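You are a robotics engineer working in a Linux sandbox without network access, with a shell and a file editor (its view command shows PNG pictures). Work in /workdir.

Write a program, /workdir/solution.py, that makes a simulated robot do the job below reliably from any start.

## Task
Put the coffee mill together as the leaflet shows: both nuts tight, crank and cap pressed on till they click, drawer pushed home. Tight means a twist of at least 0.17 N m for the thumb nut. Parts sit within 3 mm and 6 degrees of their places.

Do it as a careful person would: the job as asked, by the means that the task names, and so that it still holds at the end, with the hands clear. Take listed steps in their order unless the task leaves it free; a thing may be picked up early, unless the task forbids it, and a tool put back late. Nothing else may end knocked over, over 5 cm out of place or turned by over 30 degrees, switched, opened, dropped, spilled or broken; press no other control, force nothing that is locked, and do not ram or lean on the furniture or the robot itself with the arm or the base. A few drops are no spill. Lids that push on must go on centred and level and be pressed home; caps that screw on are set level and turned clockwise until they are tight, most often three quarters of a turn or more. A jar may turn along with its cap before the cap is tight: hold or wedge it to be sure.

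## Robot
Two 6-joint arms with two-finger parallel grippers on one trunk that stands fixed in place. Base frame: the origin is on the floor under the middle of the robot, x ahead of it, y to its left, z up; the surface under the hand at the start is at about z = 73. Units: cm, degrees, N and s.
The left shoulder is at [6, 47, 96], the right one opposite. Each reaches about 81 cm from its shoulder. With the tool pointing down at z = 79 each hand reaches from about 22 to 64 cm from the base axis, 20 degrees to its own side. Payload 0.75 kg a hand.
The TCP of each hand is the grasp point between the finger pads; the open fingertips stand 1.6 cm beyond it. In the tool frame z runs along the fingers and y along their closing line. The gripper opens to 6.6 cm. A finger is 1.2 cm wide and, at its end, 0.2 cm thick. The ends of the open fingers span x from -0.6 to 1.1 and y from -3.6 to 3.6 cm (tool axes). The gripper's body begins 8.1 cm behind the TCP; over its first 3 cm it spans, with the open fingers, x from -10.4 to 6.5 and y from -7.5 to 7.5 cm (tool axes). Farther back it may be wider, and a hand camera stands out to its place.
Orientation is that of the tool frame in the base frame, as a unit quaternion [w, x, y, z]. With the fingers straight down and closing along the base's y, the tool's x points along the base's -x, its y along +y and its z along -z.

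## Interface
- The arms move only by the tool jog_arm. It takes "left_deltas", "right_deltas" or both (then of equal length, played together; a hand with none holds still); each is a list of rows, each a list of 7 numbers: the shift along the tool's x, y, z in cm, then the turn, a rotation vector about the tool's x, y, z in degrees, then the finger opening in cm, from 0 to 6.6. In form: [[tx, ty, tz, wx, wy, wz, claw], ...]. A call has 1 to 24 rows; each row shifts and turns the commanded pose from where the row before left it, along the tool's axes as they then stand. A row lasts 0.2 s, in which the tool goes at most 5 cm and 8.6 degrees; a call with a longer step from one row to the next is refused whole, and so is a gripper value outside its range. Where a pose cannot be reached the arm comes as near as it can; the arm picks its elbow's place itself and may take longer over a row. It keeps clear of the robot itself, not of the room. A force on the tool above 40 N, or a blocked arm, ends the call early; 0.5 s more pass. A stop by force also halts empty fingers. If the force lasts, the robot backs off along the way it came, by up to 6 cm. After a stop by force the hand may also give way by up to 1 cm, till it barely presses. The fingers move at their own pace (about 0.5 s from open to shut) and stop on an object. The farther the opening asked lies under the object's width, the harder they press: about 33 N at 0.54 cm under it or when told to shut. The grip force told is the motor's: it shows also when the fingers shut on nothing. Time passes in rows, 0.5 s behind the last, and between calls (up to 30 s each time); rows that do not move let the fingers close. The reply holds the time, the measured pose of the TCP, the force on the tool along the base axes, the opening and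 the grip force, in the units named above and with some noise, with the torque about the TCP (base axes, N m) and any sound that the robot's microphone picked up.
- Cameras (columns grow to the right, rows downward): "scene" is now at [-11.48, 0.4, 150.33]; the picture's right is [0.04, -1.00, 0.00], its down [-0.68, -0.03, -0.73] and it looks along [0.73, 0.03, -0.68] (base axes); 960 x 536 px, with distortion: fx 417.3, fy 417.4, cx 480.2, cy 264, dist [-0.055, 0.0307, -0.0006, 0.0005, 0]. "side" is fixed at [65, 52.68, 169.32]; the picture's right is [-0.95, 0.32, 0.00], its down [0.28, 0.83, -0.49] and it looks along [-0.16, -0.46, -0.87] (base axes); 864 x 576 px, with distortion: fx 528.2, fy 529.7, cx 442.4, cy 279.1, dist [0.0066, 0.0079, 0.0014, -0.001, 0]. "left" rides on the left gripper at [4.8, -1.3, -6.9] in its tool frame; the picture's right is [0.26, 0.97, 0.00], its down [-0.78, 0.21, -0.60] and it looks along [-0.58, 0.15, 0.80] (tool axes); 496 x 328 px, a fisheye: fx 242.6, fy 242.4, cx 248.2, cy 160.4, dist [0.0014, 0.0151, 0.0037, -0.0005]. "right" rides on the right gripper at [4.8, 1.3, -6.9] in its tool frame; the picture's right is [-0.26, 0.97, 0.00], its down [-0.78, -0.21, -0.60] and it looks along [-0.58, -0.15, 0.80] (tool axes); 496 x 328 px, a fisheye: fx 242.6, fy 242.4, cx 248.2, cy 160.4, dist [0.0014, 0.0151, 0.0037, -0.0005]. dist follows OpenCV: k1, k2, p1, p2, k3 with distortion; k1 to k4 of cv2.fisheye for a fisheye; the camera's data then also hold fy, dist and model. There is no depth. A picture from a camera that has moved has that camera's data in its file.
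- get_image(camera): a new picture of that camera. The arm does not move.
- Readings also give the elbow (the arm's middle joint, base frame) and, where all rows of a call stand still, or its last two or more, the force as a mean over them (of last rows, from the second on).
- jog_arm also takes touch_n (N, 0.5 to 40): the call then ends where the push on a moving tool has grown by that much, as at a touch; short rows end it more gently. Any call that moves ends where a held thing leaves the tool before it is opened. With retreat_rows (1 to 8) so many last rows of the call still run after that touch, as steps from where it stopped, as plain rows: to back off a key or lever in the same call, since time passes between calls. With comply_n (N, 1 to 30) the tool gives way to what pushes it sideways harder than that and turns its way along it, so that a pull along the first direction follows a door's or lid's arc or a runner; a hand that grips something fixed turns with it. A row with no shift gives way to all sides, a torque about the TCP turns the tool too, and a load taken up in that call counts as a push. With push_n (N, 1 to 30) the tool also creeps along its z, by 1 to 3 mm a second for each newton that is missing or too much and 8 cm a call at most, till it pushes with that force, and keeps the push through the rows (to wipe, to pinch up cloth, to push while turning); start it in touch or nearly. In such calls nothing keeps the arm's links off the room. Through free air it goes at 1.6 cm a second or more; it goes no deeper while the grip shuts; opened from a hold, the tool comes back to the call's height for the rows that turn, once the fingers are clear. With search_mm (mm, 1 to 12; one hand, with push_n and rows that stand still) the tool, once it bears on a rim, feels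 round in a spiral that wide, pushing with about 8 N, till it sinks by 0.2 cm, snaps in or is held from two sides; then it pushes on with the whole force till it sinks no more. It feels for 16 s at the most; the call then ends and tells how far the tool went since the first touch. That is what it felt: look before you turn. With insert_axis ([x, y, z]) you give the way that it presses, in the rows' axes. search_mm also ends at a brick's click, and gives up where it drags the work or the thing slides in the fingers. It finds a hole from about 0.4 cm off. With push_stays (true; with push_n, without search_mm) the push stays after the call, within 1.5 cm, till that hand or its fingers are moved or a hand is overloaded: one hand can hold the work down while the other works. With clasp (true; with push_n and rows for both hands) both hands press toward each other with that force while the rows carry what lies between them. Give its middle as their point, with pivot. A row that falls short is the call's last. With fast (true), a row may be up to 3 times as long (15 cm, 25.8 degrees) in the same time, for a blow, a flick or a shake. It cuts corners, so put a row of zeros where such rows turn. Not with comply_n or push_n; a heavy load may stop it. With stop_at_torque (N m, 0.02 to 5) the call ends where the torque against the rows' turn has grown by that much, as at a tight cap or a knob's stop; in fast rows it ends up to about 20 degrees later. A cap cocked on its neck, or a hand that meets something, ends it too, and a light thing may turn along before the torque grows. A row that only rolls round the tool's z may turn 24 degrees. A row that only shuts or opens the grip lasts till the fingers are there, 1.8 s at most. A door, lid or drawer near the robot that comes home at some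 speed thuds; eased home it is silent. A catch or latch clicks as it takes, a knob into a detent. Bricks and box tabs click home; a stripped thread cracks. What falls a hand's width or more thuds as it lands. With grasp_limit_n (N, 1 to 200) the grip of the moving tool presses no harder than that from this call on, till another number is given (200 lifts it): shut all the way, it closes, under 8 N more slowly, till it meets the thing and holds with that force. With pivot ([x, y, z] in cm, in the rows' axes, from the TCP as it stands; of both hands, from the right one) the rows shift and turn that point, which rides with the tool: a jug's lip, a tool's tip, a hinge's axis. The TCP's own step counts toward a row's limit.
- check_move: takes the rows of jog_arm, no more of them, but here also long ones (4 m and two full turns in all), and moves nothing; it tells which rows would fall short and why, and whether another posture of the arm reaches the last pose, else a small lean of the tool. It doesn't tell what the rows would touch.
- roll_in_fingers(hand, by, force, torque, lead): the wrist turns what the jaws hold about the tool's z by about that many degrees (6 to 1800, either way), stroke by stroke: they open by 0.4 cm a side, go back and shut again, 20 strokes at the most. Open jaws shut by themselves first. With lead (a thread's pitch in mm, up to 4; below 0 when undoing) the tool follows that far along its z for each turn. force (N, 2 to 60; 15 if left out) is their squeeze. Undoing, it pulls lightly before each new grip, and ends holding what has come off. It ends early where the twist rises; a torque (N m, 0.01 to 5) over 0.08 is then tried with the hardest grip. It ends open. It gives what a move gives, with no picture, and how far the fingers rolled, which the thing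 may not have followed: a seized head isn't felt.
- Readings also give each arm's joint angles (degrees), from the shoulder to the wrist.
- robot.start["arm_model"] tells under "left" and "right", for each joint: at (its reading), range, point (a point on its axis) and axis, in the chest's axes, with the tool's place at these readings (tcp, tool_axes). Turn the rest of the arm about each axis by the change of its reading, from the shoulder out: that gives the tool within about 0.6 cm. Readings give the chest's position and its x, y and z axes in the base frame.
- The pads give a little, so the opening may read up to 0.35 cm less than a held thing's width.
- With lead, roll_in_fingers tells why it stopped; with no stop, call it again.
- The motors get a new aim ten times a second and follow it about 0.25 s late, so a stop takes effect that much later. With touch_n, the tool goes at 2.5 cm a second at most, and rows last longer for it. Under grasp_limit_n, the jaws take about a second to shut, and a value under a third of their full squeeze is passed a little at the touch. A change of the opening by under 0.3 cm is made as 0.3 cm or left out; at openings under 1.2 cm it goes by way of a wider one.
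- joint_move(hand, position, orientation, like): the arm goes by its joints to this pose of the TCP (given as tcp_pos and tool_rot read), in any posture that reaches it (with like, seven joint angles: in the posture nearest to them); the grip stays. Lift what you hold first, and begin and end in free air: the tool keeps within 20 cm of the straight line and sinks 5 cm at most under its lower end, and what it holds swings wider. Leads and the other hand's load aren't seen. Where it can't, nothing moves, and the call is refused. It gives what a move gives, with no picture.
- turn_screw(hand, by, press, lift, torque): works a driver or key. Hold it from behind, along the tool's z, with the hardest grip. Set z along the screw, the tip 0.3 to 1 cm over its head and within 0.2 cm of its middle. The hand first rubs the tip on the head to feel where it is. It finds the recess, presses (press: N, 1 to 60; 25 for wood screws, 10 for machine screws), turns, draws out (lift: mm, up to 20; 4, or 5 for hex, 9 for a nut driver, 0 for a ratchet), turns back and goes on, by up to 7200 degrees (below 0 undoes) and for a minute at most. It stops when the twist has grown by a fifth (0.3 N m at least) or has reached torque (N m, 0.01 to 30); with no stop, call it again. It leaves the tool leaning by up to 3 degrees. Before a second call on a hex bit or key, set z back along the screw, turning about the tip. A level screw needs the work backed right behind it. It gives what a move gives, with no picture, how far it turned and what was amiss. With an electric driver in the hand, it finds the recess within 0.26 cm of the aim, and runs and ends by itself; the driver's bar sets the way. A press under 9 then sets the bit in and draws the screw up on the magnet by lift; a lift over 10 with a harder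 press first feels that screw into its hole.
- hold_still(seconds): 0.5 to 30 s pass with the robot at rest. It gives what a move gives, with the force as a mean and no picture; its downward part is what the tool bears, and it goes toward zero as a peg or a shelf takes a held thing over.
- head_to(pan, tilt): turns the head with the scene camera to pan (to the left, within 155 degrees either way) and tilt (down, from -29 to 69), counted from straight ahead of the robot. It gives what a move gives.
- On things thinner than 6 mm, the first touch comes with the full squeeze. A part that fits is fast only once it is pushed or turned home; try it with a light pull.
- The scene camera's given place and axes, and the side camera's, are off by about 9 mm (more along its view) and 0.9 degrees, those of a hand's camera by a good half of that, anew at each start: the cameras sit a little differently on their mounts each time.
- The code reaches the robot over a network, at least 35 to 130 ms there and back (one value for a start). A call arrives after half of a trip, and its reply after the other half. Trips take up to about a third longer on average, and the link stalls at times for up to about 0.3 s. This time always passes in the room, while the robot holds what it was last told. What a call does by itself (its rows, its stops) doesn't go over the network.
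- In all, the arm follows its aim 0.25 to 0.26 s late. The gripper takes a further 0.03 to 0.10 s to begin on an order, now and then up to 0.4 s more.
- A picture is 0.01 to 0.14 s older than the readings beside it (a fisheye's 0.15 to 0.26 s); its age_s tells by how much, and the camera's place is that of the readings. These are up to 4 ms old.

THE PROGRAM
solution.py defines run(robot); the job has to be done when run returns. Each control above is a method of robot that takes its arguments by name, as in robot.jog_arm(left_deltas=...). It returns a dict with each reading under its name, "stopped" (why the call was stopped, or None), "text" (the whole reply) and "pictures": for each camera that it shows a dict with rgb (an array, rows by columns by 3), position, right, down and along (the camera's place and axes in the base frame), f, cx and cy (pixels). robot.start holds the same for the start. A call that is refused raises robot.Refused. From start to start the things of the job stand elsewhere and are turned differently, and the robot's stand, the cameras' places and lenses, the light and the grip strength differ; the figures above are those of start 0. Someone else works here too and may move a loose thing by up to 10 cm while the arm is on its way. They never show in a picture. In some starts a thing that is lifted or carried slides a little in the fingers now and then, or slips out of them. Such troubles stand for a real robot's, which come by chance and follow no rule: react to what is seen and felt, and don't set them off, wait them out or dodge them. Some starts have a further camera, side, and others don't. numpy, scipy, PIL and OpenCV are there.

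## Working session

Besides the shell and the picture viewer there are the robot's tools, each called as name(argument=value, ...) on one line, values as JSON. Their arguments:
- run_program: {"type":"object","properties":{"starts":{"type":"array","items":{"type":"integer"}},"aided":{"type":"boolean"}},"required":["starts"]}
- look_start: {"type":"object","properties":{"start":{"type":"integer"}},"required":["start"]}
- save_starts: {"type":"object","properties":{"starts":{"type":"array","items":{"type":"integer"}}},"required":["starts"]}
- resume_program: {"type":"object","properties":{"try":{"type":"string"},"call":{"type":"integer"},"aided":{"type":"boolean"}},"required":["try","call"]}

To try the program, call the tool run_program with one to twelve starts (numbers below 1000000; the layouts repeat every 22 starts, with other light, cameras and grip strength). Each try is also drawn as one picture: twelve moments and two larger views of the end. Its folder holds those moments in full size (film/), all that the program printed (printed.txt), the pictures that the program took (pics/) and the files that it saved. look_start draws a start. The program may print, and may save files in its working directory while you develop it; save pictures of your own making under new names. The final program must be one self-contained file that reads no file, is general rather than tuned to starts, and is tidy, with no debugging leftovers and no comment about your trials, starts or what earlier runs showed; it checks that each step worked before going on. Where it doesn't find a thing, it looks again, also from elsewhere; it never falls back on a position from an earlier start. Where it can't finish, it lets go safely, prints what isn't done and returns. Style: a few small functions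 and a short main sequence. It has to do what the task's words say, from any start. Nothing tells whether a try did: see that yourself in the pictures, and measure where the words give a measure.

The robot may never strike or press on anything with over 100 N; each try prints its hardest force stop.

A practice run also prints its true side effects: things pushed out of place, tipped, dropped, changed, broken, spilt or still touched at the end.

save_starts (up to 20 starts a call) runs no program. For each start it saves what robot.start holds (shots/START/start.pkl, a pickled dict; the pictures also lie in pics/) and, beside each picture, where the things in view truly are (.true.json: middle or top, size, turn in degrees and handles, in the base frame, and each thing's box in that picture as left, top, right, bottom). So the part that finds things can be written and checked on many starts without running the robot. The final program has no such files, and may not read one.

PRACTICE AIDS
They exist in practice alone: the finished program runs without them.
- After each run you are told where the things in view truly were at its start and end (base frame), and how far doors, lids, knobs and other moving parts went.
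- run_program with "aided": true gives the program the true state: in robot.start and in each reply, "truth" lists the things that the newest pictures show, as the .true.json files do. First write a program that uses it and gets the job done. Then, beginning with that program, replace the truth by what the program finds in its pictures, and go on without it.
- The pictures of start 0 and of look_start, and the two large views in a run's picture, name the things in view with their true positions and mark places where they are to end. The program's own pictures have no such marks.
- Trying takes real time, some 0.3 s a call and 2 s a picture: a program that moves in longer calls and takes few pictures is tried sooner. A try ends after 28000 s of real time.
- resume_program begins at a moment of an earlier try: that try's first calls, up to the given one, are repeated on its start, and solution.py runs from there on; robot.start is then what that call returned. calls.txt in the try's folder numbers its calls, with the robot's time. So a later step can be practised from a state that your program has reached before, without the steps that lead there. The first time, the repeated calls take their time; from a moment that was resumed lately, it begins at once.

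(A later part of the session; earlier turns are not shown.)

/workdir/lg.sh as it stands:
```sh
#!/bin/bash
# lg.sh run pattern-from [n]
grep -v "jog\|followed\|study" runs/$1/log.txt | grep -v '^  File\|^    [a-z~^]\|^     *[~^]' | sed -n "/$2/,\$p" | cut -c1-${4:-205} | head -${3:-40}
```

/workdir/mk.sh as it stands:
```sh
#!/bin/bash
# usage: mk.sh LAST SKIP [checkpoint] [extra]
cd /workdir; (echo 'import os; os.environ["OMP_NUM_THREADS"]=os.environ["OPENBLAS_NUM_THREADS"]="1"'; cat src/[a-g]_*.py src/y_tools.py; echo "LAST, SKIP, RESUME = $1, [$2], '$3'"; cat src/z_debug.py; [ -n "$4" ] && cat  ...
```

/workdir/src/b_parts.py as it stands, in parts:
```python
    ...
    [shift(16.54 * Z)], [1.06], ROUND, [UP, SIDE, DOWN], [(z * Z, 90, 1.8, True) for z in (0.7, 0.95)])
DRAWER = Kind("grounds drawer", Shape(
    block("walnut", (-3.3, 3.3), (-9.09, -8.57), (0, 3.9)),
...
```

```bash
cd /workdir; for i in 1 2 6 7; do echo == $i; ./lg.sh 036_start$i "CHECKPOINT 11 " 400 260| grep  "measure\|TROUBLE in [pis]\|> p\|sits\|> set" | sed 's/grounds drawer //; s/lean \[[^]]*\] //' | cut -c1-5,16-215 | tail -$([ $i = 1 ] && echo 22 || echo 26); done
```

```text
== 1
1171   measure off [-9.84  0.09  0.75  0.4  -1.23 -0.42] sup 0.53 box 0.45 mill [ 0.28  0.21 -1.87] true [-12.4  -0.2   3.4] tilt 3 yaw -92.0 err [-0.17  0.11  0.1 ]
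1178   measure off [-8.92  0.24  0.31 -0.18 -0.44 -0.01] sup 0.52 box 0.45 mill [ 0.27  0.22 -1.93] true [-11.5  -0.1   3.1] tilt 3 yaw -92.0 err [-0.12  0.11  0.03]
1187   measure off [-8.6   0.25  0.12 -1.32 -1.71  1.78] sup 0.48 box 0.46 mill [ 0.3   0.21 -1.96] true [-11.2  -0.2   2.8] tilt 4 yaw -91.0 err [-0.14  0.06  0.03]
1187 TROUBLE in pass_gate the would not go on
1187 TROUBLE in insert the would not go on
1193 > set_down 
1218 > pick right tilt 18 az 90 ^ depth 0.90
1234 > pass_gate 8.57
1240   measure off [-9.86  0.53  0.34 -0.04  0.16  0.44] sup 0.53 box 0.48 mill [ 0.29  0.15 -2.04] true [-12.4  -0.    3.3] tilt 4 yaw -92.0 err [-0.14  0.19 -0.01]
1247   measure off [-9.35  0.4   0.1  -1.52 -0.26  0.21] sup 0.48 box 0.48 mill [ 0.31  0.19 -1.9 ] true [-12.    0.1   3.1] tilt 4 yaw -92.0 err [-0.04  0.08 -0.12]
1253   measure off [-9.49  0.43 -0.35 -1.59  1.22  0.55] sup 0.46 box 0.48 mill [ 0.29  0.17 -1.79] true [-12.   -0.    2.7] tilt 3 yaw -92.0 err [-0.13  0.21 -0.04]
1256   measure off [-9.68  0.17  0.46 -1.25 -0.6   0.14] sup 0.52 box 0.47 mill [ 0.28  0.19 -1.96] true [-12.3  -0.2   3.4] tilt 2 yaw -92.0 err [-0.09  0.14 -0.09]
1264   measure off [-9.    0.24  0.28 -0.91 -0.16 -0.16] sup 0.53 box 0.46 mill [ 0.29  0.19 -1.88] true [-11.6  -0.1   3.2] tilt 1 yaw -92.0 err [-0.09  0.15 -0.02]
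1271   measure off [-8.74  0.59  0.01  0.37 -0.46 -0.55] sup 0.48 box 0.47 mill [ 0.29  0.19 -1.65] true [-11.3   0.3   2.9] tilt 1 yaw -92.0 err [-0.13  0.13 -0.05]
1274   measure off [-9.65  0.11  0.54 -0.34 -0.36  0.01] sup 0.50 box 0.48 mill [ 0.27  0.21 -1.82] true [-12.2  -0.2   3.4] tilt 1 yaw -92.0 err [-0.14  0.12 -0.  ]
1281   measure off [-8.97  0.21  0.25 -0.09 -0.   -0.24] sup 0.50 box 0.45 mill [ 0.29  0.23 -1.71] true [-11.5  -0.1   3.2] tilt 0 yaw -92.0 err [-0.15  0.15 -0.06]
1290   measure off [-8.06  0.05 -0.03  0.11 -0.93  0.13] sup 0.51 box 0.49 mill [ 0.32  0.26 -1.62] true [-10.5  -0.2   2.9] tilt 1 yaw -92.0 err [-0.27  0.04 -0.13]
1292   measure off [-8.02  0.04 -0.   -0.11 -1.02  0.19] sup 0.51 box 0.49 mill [ 0.31  0.27 -1.58] true [-10.5  -0.2   2.9] tilt 1 yaw -92.0 err [-0.23  0.03 -0.12]
1304   measure off [-4.96  0.26  0.12 -0.28 -0.89  0.26] sup 0.50 box 0.48 mill [ 0.29  0.24 -1.58] true [-7.5  0.   3. ] tilt 1 yaw -92.0 err [-0.17  0.1  -0.08]
1304 > push_home 
1306   measure off [-4.92  0.27  0.14 -0.33 -0.97  0.23] sup 0.49 box 0.48 mill [ 0.27  0.22 -1.56] true [-7.5  0.   3. ] tilt 1 yaw -92.0 err [-0.13  0.11 -0.07]
1335   sits False [-0.33 -0.14  0.17 -0.68  1.24  0.93] sup 0.46 178 true [-2.7  0.1  2.9] tilt 0 yaw -92.0 err [-0.26 -0.31  0.3 ]
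== 2
 779 > pick left tilt 28 az 37 ^ depth 0.90
 798 > pass_gate 8.57
 803   measure off [-10.09   0.02   0.33  -1.14   0.2    0.69] sup 0.54 box 0.50 mill [ 0.48 -0.83 -0.55] true [-12.9  -0.4   3.5] tilt 1 yaw -90.0 err [ 0.14  0.42 -0.18]
 809   measure off [-8.98 -0.26  0.23 -0.01  0.15 -0.43] sup 0.55 box 0.51 mill [ 0.49 -0.9  -0.58] true [-11.8  -0.6   3.4] tilt 1 yaw -91.0 err [ 0.14  0.39 -0.19]
 818   measure off [-8.38 -0.77  0.05 -0.46 -0.41 -0.44] sup 0.49 box 0.50 mill [ 0.48 -0.81 -0.71] true [-11.3  -0.6   3. ] tilt 1 yaw -91.0 err [ 0.22 -0.1  -0.05]
 821   measure off [-9.75  0.03  0.49 -0.21 -0.2   0.02] sup 0.54 box 0.49 mill [ 0.51 -0.9  -0.71] true [-12.5  -0.1   3.6] tilt 1 yaw -91.0 err [ 0.07  0.11 -0.17]
 828   measure off [-9.04 -0.26  0.19  0.59  0.05 -0.  ] sup 0.55 box 0.51 mill [ 0.5  -0.91 -0.64] true [-11.8  -0.5   3.4] tilt 1 yaw -91.0 err [ 0.08  0.22 -0.23]
 837   measure off [-8.38 -0.49  0.04 -1.09 -0.54 -0.01] sup 0.49 box 0.49 mill [ 0.49 -0.82 -0.61] true [-11.3  -0.4   3. ] tilt 1 yaw -90.0 err [ 0.23 -0.03 -0.07]
 840   measure off [-9.89  0.03  0.41  0.12  0.07  0.14] sup 0.53 box 0.48 mill [ 0.51 -0.9  -0.59] true [-12.7  -0.1   3.6] tilt 2 yaw -90.0 err [ 0.14  0.12 -0.21]
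 856   measure off [-8.86 -0.16  0.23  0.59 -0.05  0.25] sup 0.55 box 0.48 mill [ 0.51 -0.93 -0.64] true [-11.7  -0.4   3.4] tilt 2 yaw -90.0 err [ 0.16  0.19 -0.21]
 867   measure off [-8.37 -0.8   0.05 -0.9  -0.41 -0.58] sup 0.48 box 0.50 mill [ 0.49 -0.82 -0.67] true [-11.3  -0.6   3. ] tilt 1 yaw -91.0 err [ 0.23 -0.1  -0.06]
 870   measure off [-9.94 -0.03  0.44  0.12  0.   -0.25] sup 0.55 box 0.49 mill [ 0.52 -0.89 -0.65] true [-12.7  -0.2   3.6] tilt 1 yaw -91.0 err [ 0.08  0.19 -0.2 ]
 876   measure off [-9.03 -0.18  0.27  0.34 -0.04  0.  ] sup 0.55 box 0.51 mill [ 0.54 -0.92 -0.63] true [-11.8  -0.4   3.4] tilt 1 yaw -91.0 err [ 0.09  0.2  -0.18]
 885   measure off [-8.38 -0.39  0.11 -1.21 -0.48 -0.09] sup 0.49 box 0.51 mill [ 0.51 -0.84 -0.73] true [-11.3  -0.3   3.1] tilt 0 yaw -91.0 err [ 0.23 -0.05 -0.11]
 888   measure off [-10.01  -0.02   0.47   0.03  -0.06  -0.2 ] sup 0.53 box 0.50 mill [ 0.54 -0.9  -0.71] true [-12.8  -0.1   3.6] tilt 1 yaw -91.0 err [ 0.11  0.08 -0.17]
 897   measure off [-8.82 -0.62  0.59  0.05 -2.8  -0.21] sup 0.49 box 0.51 mill [ 0.56 -0.8  -0.76] true [-11.8  -0.5   3.4] tilt 1 yaw -91.0 err [ 0.22 -0.12 -0.13]
 907   measure off [-8.6  -0.22 -0.2  -0.34  1.98  0.55] sup 0.52 box 0.52 mill [ 0.59 -0.92 -0.9 ] true [-11.3  -0.5   3.1] tilt 1 yaw -91.0 err [ 0.1   0.16 -0.19]
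 907 TROUBLE in pass_gate the would not go on
 907 TROUBLE in insert the would not go on
 912 > set_down 
 912 TROUBLE in set_down the sits badly in the fingers
 912 TROUBLE in recover the sits badly in the fingers
<run_ble: the sits badly in the fingers
== 6
 948 > push_home 
 950   measure off [-4.59  0.21  0.09  2.14  0.41 -0.44] sup 0.50 box 0.42 mill [ 0.03  0.08 -0.67] true [-7.3  0.1  3. ] tilt 1 yaw -91.0 err [0.05 0.01 0.04]
 950 TROUBLE in push_home no free way for the left arm
 957 > set_down 
 979 > pick right tilt 18 az 88 ^ depth 0.90
1000 > pass_gate 8.57
1005   measure off [-9.97  0.02  0.33 -1.08  1.14 -0.41] sup 0.53 box 0.42 mill [-0.05  0.1  -0.22] true [-12.6   0.1   3.5] tilt 2 yaw -90.0 err [-0.01 -0.07 -0.14]
1013   measure off [-8.94  0.05  0.14 -0.54  0.42 -0.07] sup 0.53 box 0.42 mill [-0.06  0.11 -0.2 ] true [-11.7   0.1   3.3] tilt 1 yaw -90.0 err [ 0.1  -0.08 -0.21]
1021   measure off [-8.56  0.16 -0.21 -0.43 -0.59 -0.51] sup 0.49 box 0.41 mill [-0.05  0.14 -0.16] true [-11.3   0.3   2.9] tilt 1 yaw -90.0 err [ 0.04 -0.12 -0.25]
1024   measure off [-9.76  0.15  0.48 -0.48 -0.02 -0.01] sup 0.54 box 0.42 mill [-0.05  0.12 -0.17] true [-12.5   0.2   3.5] tilt 0 yaw -90.0 err [ 0.05 -0.09 -0.11]
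1033   measure off [-8.7   0.1   0.26  0.17  0.08 -0.28] sup 0.52 box 0.39 mill [-0.05  0.14 -0.19] true [-11.4   0.2   3.4] tilt 0 yaw -90.0 err [ 0.02 -0.13 -0.22]
1040   measure off [-8.47  0.35 -0.29 -0.37  0.23 -0.21] sup 0.50 box 0.41 mill [-0.09  0.18 -0.11] true [-11.3   0.6   2.9] tilt 0 yaw -90.0 err [ 0.15 -0.24 -0.24]
1043   measure off [-9.67  0.25  0.63 -0.33 -0.19  0.12] sup 0.53 box 0.42 mill [-0.07  0.17 -0.07] true [-12.5   0.4   3.8] tilt 1 yaw -90.0 err [ 0.14 -0.18 -0.27]
1048   measure off [-8.96  0.22  0.36 -0.01 -0.04  0.35] sup 0.53 box 0.41 mill [-0.06  0.14 -0.12] true [-11.7   0.2   3.5] tilt 0 yaw -89.0 err [ 0.05 -0.07 -0.23]
1056   measure off [-8.51  0.17 -0.28  0.14  0.12  0.19] sup 0.48 box 0.41 mill [-0.06  0.16 -0.07] true [-11.3   0.3   2.9] tilt 1 yaw -89.0 err [ 0.12 -0.18 -0.25]
1059   measure off [-9.58  0.14  0.68 -0.05 -0.47  0.28] sup 0.54 box 0.41 mill [-0.09  0.18 -0.1 ] true [-12.4   0.3   3.8] tilt 1 yaw -90.0 err [ 0.13 -0.22 -0.25]
1068   measure off [-9.    0.25  0.29  0.15  0.32 -0.06] sup 0.52 box 0.41 mill [-0.06  0.15 -0.08] true [-11.7   0.3   3.4] tilt 0 yaw -90.0 err [ 0.03 -0.09 -0.16]
1076   measure off [-8.37  0.74  0.02 -0.29 -0.39  0.14] sup 0.48 box 0.40 mill [-0.11  0.1  -0.2 ] true [-11.3   0.7   2.9] tilt 0 yaw -90.0 err [ 0.23 -0.03 -0.02]
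1079   measure off [-9.72 -0.1   0.26  0.22  0.52 -0.17] sup 0.53 box 0.41 mill [-0.1   0.15 -0.2 ] true [-12.5   0.    3.5] tilt 0 yaw -90.0 err [ 0.12 -0.15 -0.25]
1086   measure off [-9.    0.28  0.39  0.74  0.12  0.15] sup 0.52 box 0.40 mill [-0.06  0.13 -0.2 ] true [-11.7   0.3   3.5] tilt 1 yaw -90.0 err [ 0.03 -0.12 -0.18]
1096   measure off [-7.96 -0.11 -0.04  0.5  -0.44 -0.02] sup 0.47 box 0.38 mill [-0.07  0.12 -0.24] true [-10.7  -0.1   3. ] tilt 1 yaw -90.0 err [ 0.05 -0.1  -0.17]
1098   measure off [-7.95 -0.12 -0.08  0.93 -0.34 -0.1 ] sup 0.46 box 0.39 mill [-0.07  0.13 -0.22] true [-10.7  -0.1   3. ] tilt 1 yaw -90.0 err [ 0.06 -0.1  -0.2 ]
1111   measure off [-4.96  0.2   0.02  0.39  0.36  0.28] sup 0.47 box 0.41 mill [-0.02  0.08 -0.4 ] true [-7.6  0.1  3.1] tilt 1 yaw -90.0 err [-0.03 -0.02 -0.13]
1111 > push_home 
1113   measure off [-4.95  0.2   0.02  0.39  0.37  0.32] sup 0.47 box 0.41 mill [-0.01  0.08 -0.43] true [-7.6  0.1  3.1] tilt 1 yaw -90.0 err [-0.02 -0.02 -0.13]
1142   sits True [-0.17 -0.02  0.16  0.4  -0.04 -0.13] sup 0.56 195 true [-2.8  0.1  2.9] tilt 0 yaw -90.0 err [-0.05 -0.12  0.16]
== 7
 930 > pick left tilt 21 az -10 ^ depth 0.90
 946 > set_down 
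 969 > pick right tilt 24 az 121 ^ depth 0.90
 989 > pass_gate 8.57
 995   measure off [-9.91  0.14  0.82 -0.56 -2.11 -0.36] sup 0.41 box 0.41 mill [ 0.08  0.01 -0.11] true [-12.6   0.1   3.6] tilt 1 yaw -91.0 err [-0.05 -0.1  -0.05]
1003   measure off [-9.07  0.42  0.28  0.12 -0.38  0.07] sup 0.38 box 0.43 mill [ 0.04  0.02 -0.04] true [-11.9   0.2   3.2] tilt 4 yaw -90.0 err [ 0.13  0.05 -0.04]
1009   measure off [-9.31  0.3  -0.28  0.34  0.73  0.5 ] sup 0.44 box 0.40 mill [ 0.09  0.11 -0.22] true [-11.9   0.3   2.9] tilt 4 yaw -90.0 err [-0.07 -0.26 -0.14]
1012   measure off [-9.91  0.26  0.59 -0.97  0.31  0.11] sup 0.41 box 0.41 mill [ 0.09  0.06 -0.2 ] true [-12.6   0.2   3.6] tilt 4 yaw -90.0 err [ 0.02 -0.13 -0.04]
1019   measure off [-8.76  0.28  0.45 -0.31 -0.04 -0.15] sup 0.40 box 0.40 mill [ 0.    0.01 -0.17] true [-11.6   0.1   3.3] tilt 3 yaw -91.0 err [0.15 0.02 0.06]
1027   measure off [-8.24  0.16  0.16 -0.41  0.03  0.19] sup 0.46 box 0.36 mill [ 0.06  0.03 -0.26] true [-11.    0.1   3. ] tilt 0 yaw -91.0 err [ 0.08 -0.13  0.06]
1029   measure off [-8.2   0.16  0.27 -1.95 -0.08  0.05] sup 0.47 box 0.38 mill [ 0.06 -0.01 -0.15] true [-11.    0.1   3. ] tilt 0 yaw -91.0 err [ 0.12 -0.04  0.15]
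1042   measure off [-5.36  0.06 -0.02 -0.98  0.71  0.5 ] sup 0.45 box 0.42 mill [ 0.02 -0.04 -0.32] true [-8.1  0.   2.9] tilt 2 yaw -90.0 err [ 0.08 -0.09  0.05]
1048   measure off [-4.29  0.06  0.09 -1.   -0.19 -0.04] sup 0.49 box 0.44 mill [ 0.02 -0.01 -0.26] true [-7.   0.1  2.9] tilt 2 yaw -91.0 err [ 0.03 -0.09  0.06]
1048 > push_home 
1050   measure off [-4.3  -0.03  0.15 -2.45 -0.26 -0.25] sup 0.51 box 0.43 mill [ 0.04  0.01 -0.13] true [-7.   0.1  2.9] tilt 2 yaw -91.0 err [ 0.01 -0.1   0.1 ]
1078   sits False [-0.3  -0.13 -0.21 -0.04  2.07 -0.26] sup 0.54 174 true [-2.8  0.1  2.9] tilt 0 yaw -90.0 err [-0.1  -0.21 -0.  ]
```

```bash
cd /workdir/src; wc -l *.py; cat mk.sh lg.sh; cat a_geom.py b_parts.py
```

```text
  204 a_geom.py
   81 b_parts.py
  185 c_vision.py
  229 d_arm.py
  225 e_plan.py
   64 exp0.py
  121 f_calib.py
  251 f_find.py
  381 g_job.py
   36 kin0.py
   27 y_tools.py
  122 z_debug.py
 1926 total
import contextlib
import functools
import itertools

import cv2
import numpy as np
from scipy.optimize import least_squares
from scipy.sparse.csgraph import shortest_path
from scipy.spatial import ConvexHull
from scipy.spatial.distance import cdist
from scipy.spatial.transform import Rotation

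# ---------------------------------------------------------------- poses (4 x 4 matrices; cm and degrees)

X, Y, Z = np.eye(3)
inv, norm = np.linalg.inv, np.linalg.norm


def unit(v):
    return v / (norm(v, axis=-1, keepdims=True) + 1e-12)


def wrap(angle):
    return (angle + 180) % 360 - 180


def bearing(v):
    return np.degrees(np.arctan2(v[..., 1], v[..., 0]))


def angle_between(a, b):
    return np.degrees(np.arccos(np.clip((unit(a) * unit(b)).sum(-1), -1, 1)))


def shift(v):
    v = np.asarray(v, float)
    T = np.tile(np.eye(4), v.shape[:-1] + (1, 1))
    T[..., :3, 3] = v
    return T


def turn(vector):
    """The pose that turns by this rotation vector."""
    vector = np.asarray(vector, float)
    T = shift(np.zeros_like(vector))
    T[..., :3, :3] = Rotation.from_rotvec(vector.reshape(-1, 3), degrees=True).as_matrix().reshape(T.shape[:-2] + (3, 3))
    return T


def spin(axis, angle):
    return turn(np.multiply.outer(angle, axis))


def turn_of(T):
    vector = Rotation.from_matrix(T[..., :3, :3].reshape(-1, 3, 3)).as_rotvec(degrees=True)
    return vector.reshape(T.shape[:-2] + (3,))


def place(T):
    return T[..., :3, 3]


def axis_z(T):
    return T[..., :3, 2]


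def carry(T, points):
    return points @ np.swapaxes(T[..., :3, :3], -1, -2) + (T[:3, 3] if T.ndim == 2 else T[..., None, :3, 3])


def nudge(T, step):
    """T shifted by step[:3] and turned about its own origin by step[3:], both along the outer axes."""
    return shift(place(T) + step[..., :3]) @ turn(step[..., 3:]) @ shift(-place(T)) @ T


def difference(goal, T):
    """The step by which nudge takes T to goal."""
    return np.concatenate([place(goal) - place(T), turn_of(goal @ inv(T))], -1)


def aim(azimuth, tilt, roll=0.0):
    """The turn of a tool that points down, leans by tilt toward azimuth and is rolled about itself."""
    return spin(Z, azimuth) @ spin(Y, 180 - np.asarray(tilt, float)) @ spin(Z, roll)


# ---------------------------------------------------------------- solids


class Lathe:
    """A solid of revolution about its z; the (r, z) outline runs counter-clockwise."""

    def __init__(self, paint, outline, at=np.eye(4)):
        self.paint, self.at, self.back = paint, at, inv(at)
        self.a = np.array(outline, float)
        self.d = np.roll(self.a, -1, 0) - self.a
        self.d[self.d[:, 1] == 0, 1] = 2e-3
        self.n = unit(self.d[:, ::-1] * [1, -1])
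        self.wall = self.a[:, 0] + self.d[:, 0] / 2 > 0
        around = spin(Z, np.arange(0, 360, 15.0))[:, :3, 0]
        self.corners = np.concatenate([r * around + z * Z for r, z in self.a])

    def edges(self, eye, step):
        """Points, tangents and validity of the creases and contours that face the eye."""
        parts = []
        for i, (r, z) in enumerate(self.a):
            if r > 0:
                phi = np.linspace(0, 2 * np.pi, max(8, int(2 * np.pi * r / step)), endpoint=False)
                out = np.stack([np.cos(phi), np.sin(phi), 0 * phi], 1)
                p = r * out + z * Z
                front = [((n[0] * out + n[1] * Z) * (eye - p)).sum(1) > 0 for n in self.n[[i - 1, i]]]
                sharp = self.n[i - 1] @ self.n[i] < 0.75
                parts.append((p, np.cross(Z, out), (front[0] ^ front[1]) | (front[0] & sharp)))
            if self.wall[i] and self.n[i, 0] > 0.2:
                cosine = (self.n[i] @ (r, z - eye[2])) / (self.n[i, 0] * np.hypot(*eye[:2]) + 1e-9)
                count = max(1, int(norm(self.d[i]) / step + 0.5))
                rz = self.a[i] + self.d[i] * ((np.arange(count) + 0.5) / count)[:, None]
                for sign in (-1, 1):
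                    phi = np.arctan2(eye[1], eye[0]) + sign * np.arccos(np.clip(cosine, -1, 1))
                    plane = np.array([[np.cos(phi), np.sin(phi), 0], Z])
                    parts.append((rz @ plane, np.tile(unit(self.d[i]) @ plane, (count, 1)), np.full(count, abs(cosine) < 1)))
        return [np.concatenate(column) for column in zip(*parts)]

    def hit(self, eye, rays):
        """The multiple of each ray at which it first meets the solid."""
        (r, z), (dr, dz) = self.a[self.wall].T, self.d[self.wall].T
        u, v = r * dz + dr * (eye[2] - z), dr * rays[:, 2:]
        a = dz ** 2 * (rays[:, :2] ** 2).sum(1, keepdims=True) - v * v
        b = dz ** 2 * (rays[:, :2] @ eye[:2])[:, None] - u * v
        with np.errstate(invalid="ignore", divide="ignore"):
            root = np.sqrt(b * b - a * (dz ** 2 * (eye[:2] @ eye[:2]) - u * u))
            t = np.stack([(root - b) / a, (-root - b) / a])
            along = (eye[2] + t * rays[:, 2:] - z) / dz
            return np.where((t > 0) & (along >= 0) & (along <= 1), t, np.inf).min((0, 2))

    def distance(self, points):
        """Signed distance from the solid."""
        r = np.hypot(points[:, 0], points[:, 1])[:, None] - self.a[self.wall, 0]
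        z = points[:, 2:] - self.a[self.wall, 1]
        dr, dz = self.d[self.wall].T
        along = np.clip((r * dr + z * dz) / (dr * dr + dz * dz), 0, 1)
        inside = (((z < 0) != (z < dz)) & (r < dr * z / dz)).sum(1) % 2
        return np.sqrt(((r - along * dr) ** 2 + (z - along * dz) ** 2).min(1)) * (1 - 2 * inside)


class Hull:
    """The convex solid round some corners."""

    def __init__(self, paint, corners, at=np.eye(4)):
        self.paint, self.at, self.back, self.corners = paint, at, inv(at), np.array(corners, float)
        hull = ConvexHull(self.corners)
        self.planes = np.unique(hull.equations.round(6), axis=0)
        self.lines = []
        for i, (face, others) in enumerate(zip(hull.simplices, hull.neighbors)):
            for k, j in enumerate(others):
                normals = hull.equations[[i, j], :3]
                if i < j and normals[0] @ normals[1] < 0.9999:
                    self.lines.append((*self.corners[np.delete(face, k)], normals))

    def edges(self, eye, step):
        parts = []
        for a, b, normals in self.lines:
            count = max(1, int(norm(b - a) / step))
            front = normals @ (eye - a) > 0
            shown = front[0] != front[1] or (front[0] and normals[0] @ normals[1] < 0.75)
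            parts.append((a + np.outer((np.arange(count) + 0.5) / count, b - a), np.tile(unit(b - a), (count, 1)), np.full(count, shown)))
        return [np.concatenate(column) for column in zip(*parts)]

    def hit(self, eye, rays):
        slope = rays @ self.planes[:, :3].T + 1e-12
        t = -(self.planes[:, :3] @ eye + self.planes[:, 3]) / slope
        enter, leave = np.where(slope < 0, t, -np.inf).max(1), np.where(slope > 0, t, np.inf).min(1)
        return np.where((enter < leave) & (enter > 0), enter, np.inf)

    def distance(self, points):
        return (points @ self.planes[:, :3].T + self.planes[:, 3]).max(1)


def block(paint, xs, ys, zs, at=np.eye(4)):
    return Hull(paint, list(itertools.product(xs, ys, zs)), at)


class Shape:
    """Solids that move as one; all arguments and results are in the shape's own frame."""

    def __init__(self, *solids):
        self.solids = solids
        self.corners = np.concatenate([carry(s.at, s.corners) for s in solids])
        self.middle = (self.corners.min(0) + self.corners.max(0)) / 2
        self.radius = norm(self.corners - self.middle, axis=1).max()

    def edges(self, eye, step):
        parts = [(s, *s.edges(carry(s.back, eye), step)) for s in self.solids]
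        return [np.concatenate(column) for column in zip(*[(carry(s.at, p), t @ s.at[:3, :3].T, ok) for s, p, t, ok in parts])]

    def hits(self, eye, rays):
        """For each solid, the multiple of each ray at which it is met."""
        found = np.full((len(self.solids), len(rays)), np.inf)
        near = norm(np.cross(unit(rays), self.middle - eye), axis=1) < self.radius
        if near.any():
            found[:, near] = [s.hit(carry(s.back, eye), rays[near] @ s.at[:3, :3]) for s in self.solids]
        return found

    def distance(self, points):
        return np.min([s.distance(carry(s.back, points)) for s in self.solids], 0)


# ---------------------------------------------------------------- the mill and its parts

TABLE, BOARD_TOP, BOX_TOP, STUD_TOP, SPINDLE_TOP = -1.5, 0.0, 7.6, 9.33, 17.6   # heights in the mill's frame
BOARD_X, BOARD_Y = (-14, 12), (-35, 35)
STUDS = [(-4.44, 4.44), (4.44, -4.44)]
THREAD = 0.6                                                                    # how far a nut screws down
FINGERTIP = 1.6

BOARD = Shape(block("board", BOARD_X, BOARD_Y, (TABLE, BOARD_TOP)))
BOX = Shape(block("walnut", (-6.4, 6.4), (-6.4, 6.4), (0, 0.95)),
            *[block("walnut", (-5.6, 5.6), (2.92 * side, 5.6 * side), (0.95, 4.6)) for side in (1, -1)],
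            block("walnut", (-5.6, 5.6), (-5.6, 5.6), (4.6, 6.88)),
            block("brass", (-5.62, -5.1), (-3.05, 3.05), (5.14, 6.51)),
            block("walnut", (-5.98, 5.98), (-5.98, 5.98), (6.88, BOX_TOP)),
            Lathe("iron", [(1.35, 0), (2.09, 0), (2.09, 0.72), (1.5, 0.72), (1.35, 0.57)], shift(BOX_TOP * Z)),
            *[Lathe("steel", [(0, 0), (0.29, 0), (0.29, 1.65), (0.21, 1.73), (0, 1.73)], shift([*at, BOX_TOP])) for at in STUDS])


class Kind:
    """A sort of part; its frame has the origin under the middle of the end that goes in first.

    seats: where it goes, in the mill's frame. gates: distances from there, along `way`, at which it must be lined up.
    turns: turns that leave it as it was. rests: turns in which it lies on a flat top.
    pinches: (point, bearing of the closing line, width, fit for seating) of the ways to hold it.
    """

    def __init__(self, name, shape, seats, gates, turns, rests, pinches, depths=(0.45, 0.9), way=Z):
        self.name, self.shape, self.seats, self.gates, self.way = name, shape, seats, gates, way
        self.turns, self.rests, self.skin = turns, rests, shape.edges(99 * Z + X, 0.4 * shape.radius)[0]
        grasps = [(shift(point) @ spin(Z, line - 90) @ spin(Y, lean) @ shift(Z * (depth - FINGERTIP)), width, seating, depth)
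                  for point, line, width, seating in pinches for lean in np.arange(0, 360, 6) for depth in depths]
        self.grasps, self.widths, self.seating, self.depths = map(np.array, zip(*grasps))


ROUND, HALF, NONE = spin(Z, np.arange(0, 360, 12)), spin(Z, np.array([0, 180])), spin(Z, np.array([0]))
UP, SIDE, DOWN = spin(X, np.array([0, 90, 180]))

SPINDLE = Kind("burr spindle", Shape(
    Lathe("iron", [(0, 0), (1.29, 0), (1.29, 0.79), (0.68, 2.62), (0, 2.62)]),
    Lathe("steel", [(0, 2.62), (0.49, 2.62), (0.49, 7.78), (0.34, 7.78), (0.34, 9.96), (0, 9.96)])),
    [shift(BOX_TOP * Z)], [0.72], ROUND, [UP, spin(X, 95.9)], [(5.2 * Z, 90, 1.0, True)], (1.2,))
RING = Kind("burr ring", Shape(
    Lathe("iron", [(1.46, 0), (2.1, 0), (2.1, 1.57), (1.71, 1.57), (1.4, 1.28)])),
    [shift(8.32 * Z)], [9.28, 1.8], ROUND, [UP, SIDE, DOWN], [(z * Z, 90, 4.1, True) for z in (0.8, 1.1)])
HOPPER = Kind("bean hopper", Shape(
    Lathe("red", [(2.24, 0), (2.61, 0), (2.66, 2), (2.79, 3.2), (2.91, 5.39), (2.64, 5.39), (2.5, 3.2), (2.2, 2)]),
    *[block("red", (2.45 * side, 7.3 * side), (-0.97, 0.97), (0, 0.31)) for side in (1, -1)],
    *[Lathe("red", [(0.33, 0), (0.35, 0), (0.35, 0.315), (0.33, 0.315)], shift(6.28 * side * X)) for side in (1, -1)]),
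    [shift(BOX_TOP * Z) @ spin(Z, -45)], [10, 2.27], HALF, [UP, spin(X, 86.5), spin(X, -86.5), DOWN],
    [(4.3 * Z, line, 5.68, True) for line in range(0, 180, 15)], (0.9,))
NUT = Kind("thumb nut", Shape(
    Lathe("brass", [(0.32, 0), (0.63, 0), (0.63, 0.43), (1.235, 0.43), (1.235, 1.55), (0.32, 1.55)])),
    [shift([*at, 8.62]) for at in STUDS], [0.71], ROUND, [UP, SIDE, DOWN], [(z * Z, 90, 2.4, True) for z in (0.7, 1.0, 1.2)])
LID = Kind("hopper lid", Shape(
    Lathe("brass", [(0.53, 0), (2.4, 0), (2.4, 0.56), (2.9, 0.56), (2.91, 1.51), (1.0, 1.72), (0.53, 1.72)])),
    [shift(12.4 * Z)], [5.2, 3.0], ROUND, [UP, SIDE, DOWN], [(z * Z, 90, 5.6, True) for z in (0.95, 1.2)])
COLLAR = Kind("setting collar", Shape(
    Lathe("iron", [(0.65, 0), (1.585, 0), (1.585, 1.18), (0.65, 1.18), (0.5, 1.03), (0.5, 0.15)])),
    [shift(14.12 * Z)], [3.48, 1.28], np.concatenate([ROUND, ROUND @ shift(1.18 * Z) @ DOWN]), [UP, SIDE],
    [(z * Z, 90, 3.1, True) for z in (0.6, 0.85)])
CRANK = Kind("mill crank", Shape(
    Lathe("steel", [(0.4, 0), (1.0, 0), (1.0, 1.22), (0.4, 1.22)]),
    block("steel", (0.75, 8.1), (-0.59, 0.59), (0.01, 0.4)),
    Lathe("wood", [(0, 0.4), (0.68, 0.4), (1.19, 1.35), (1.19, 2.42), (1.0, 3.24), (0, 3.24)], shift(7.35 * X))),
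    [shift(15.27 * Z) @ spin(Z, -90)], [2.33], NONE, [UP, spin(X, 85), spin(X, -85), DOWN @ spin(Y, 14)],
    [(0.95 * Z, line, 2.04, True) for line in range(60, 121, 15)] + [((7.35, 0, 1.95), line, 2.42, False) for line in range(0, 180, 30)])
CAP = Kind("spindle cap", Shape(
    Lathe("brass", [(0.36, 0), (0.88, 0), (0.89, 1.05), (0.81, 1.52), (0.42, 1.8), (0, 1.8), (0, 1), (0.36, 1)])),
    [shift(16.54 * Z)], [1.06], ROUND, [UP, SIDE, DOWN], [(z * Z, 90, 1.8, True) for z in (0.7, 0.95)])
DRAWER = Kind("grounds drawer", Shape(
    block("walnut", (-3.3, 3.3), (-9.09, -8.57), (0, 3.9)),
    *[block("wood", (2.46 * side, 2.8 * side), (-8.57, 0), (0, 3.41)) for side in (1, -1)],
    *[block("wood", (-2.8, 2.8), ys, (0, 3.41)) for ys in ((-8.57, -8.23), (-0.34, 0))],
    block("wood", (-2.8, 2.8), (-8.57, 0), (0, 0.34)),
    Lathe("brass", [(0, 0), (0.36, 0), (0.36, 0.98), (0.77, 0.98), (0.77, 2.06), (0.62, 2.21), (0, 2.21)], shift([0, -9.09, 2.06]) @ spin(X, 90))),
    [shift([2.97, 0, 0.95]) @ spin(Z, -90)], [8.57], NONE, [UP],
    [((0, -10.67, 2.06), 0, 1.54, True), ((0, -4.57, 2.6), 0, 5.6, False)], (0.9,), -X)

STEPS = [(SPINDLE, 0), (RING, 0), (HOPPER, 0), (NUT, 0), (NUT, 1), (LID, 0), (COLLAR, 0), (CRANK, 0), (CAP, 0), (DRAWER, 0)]cat: mk.sh: No such file or directory
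cat: lg.sh: No such file or directory
```

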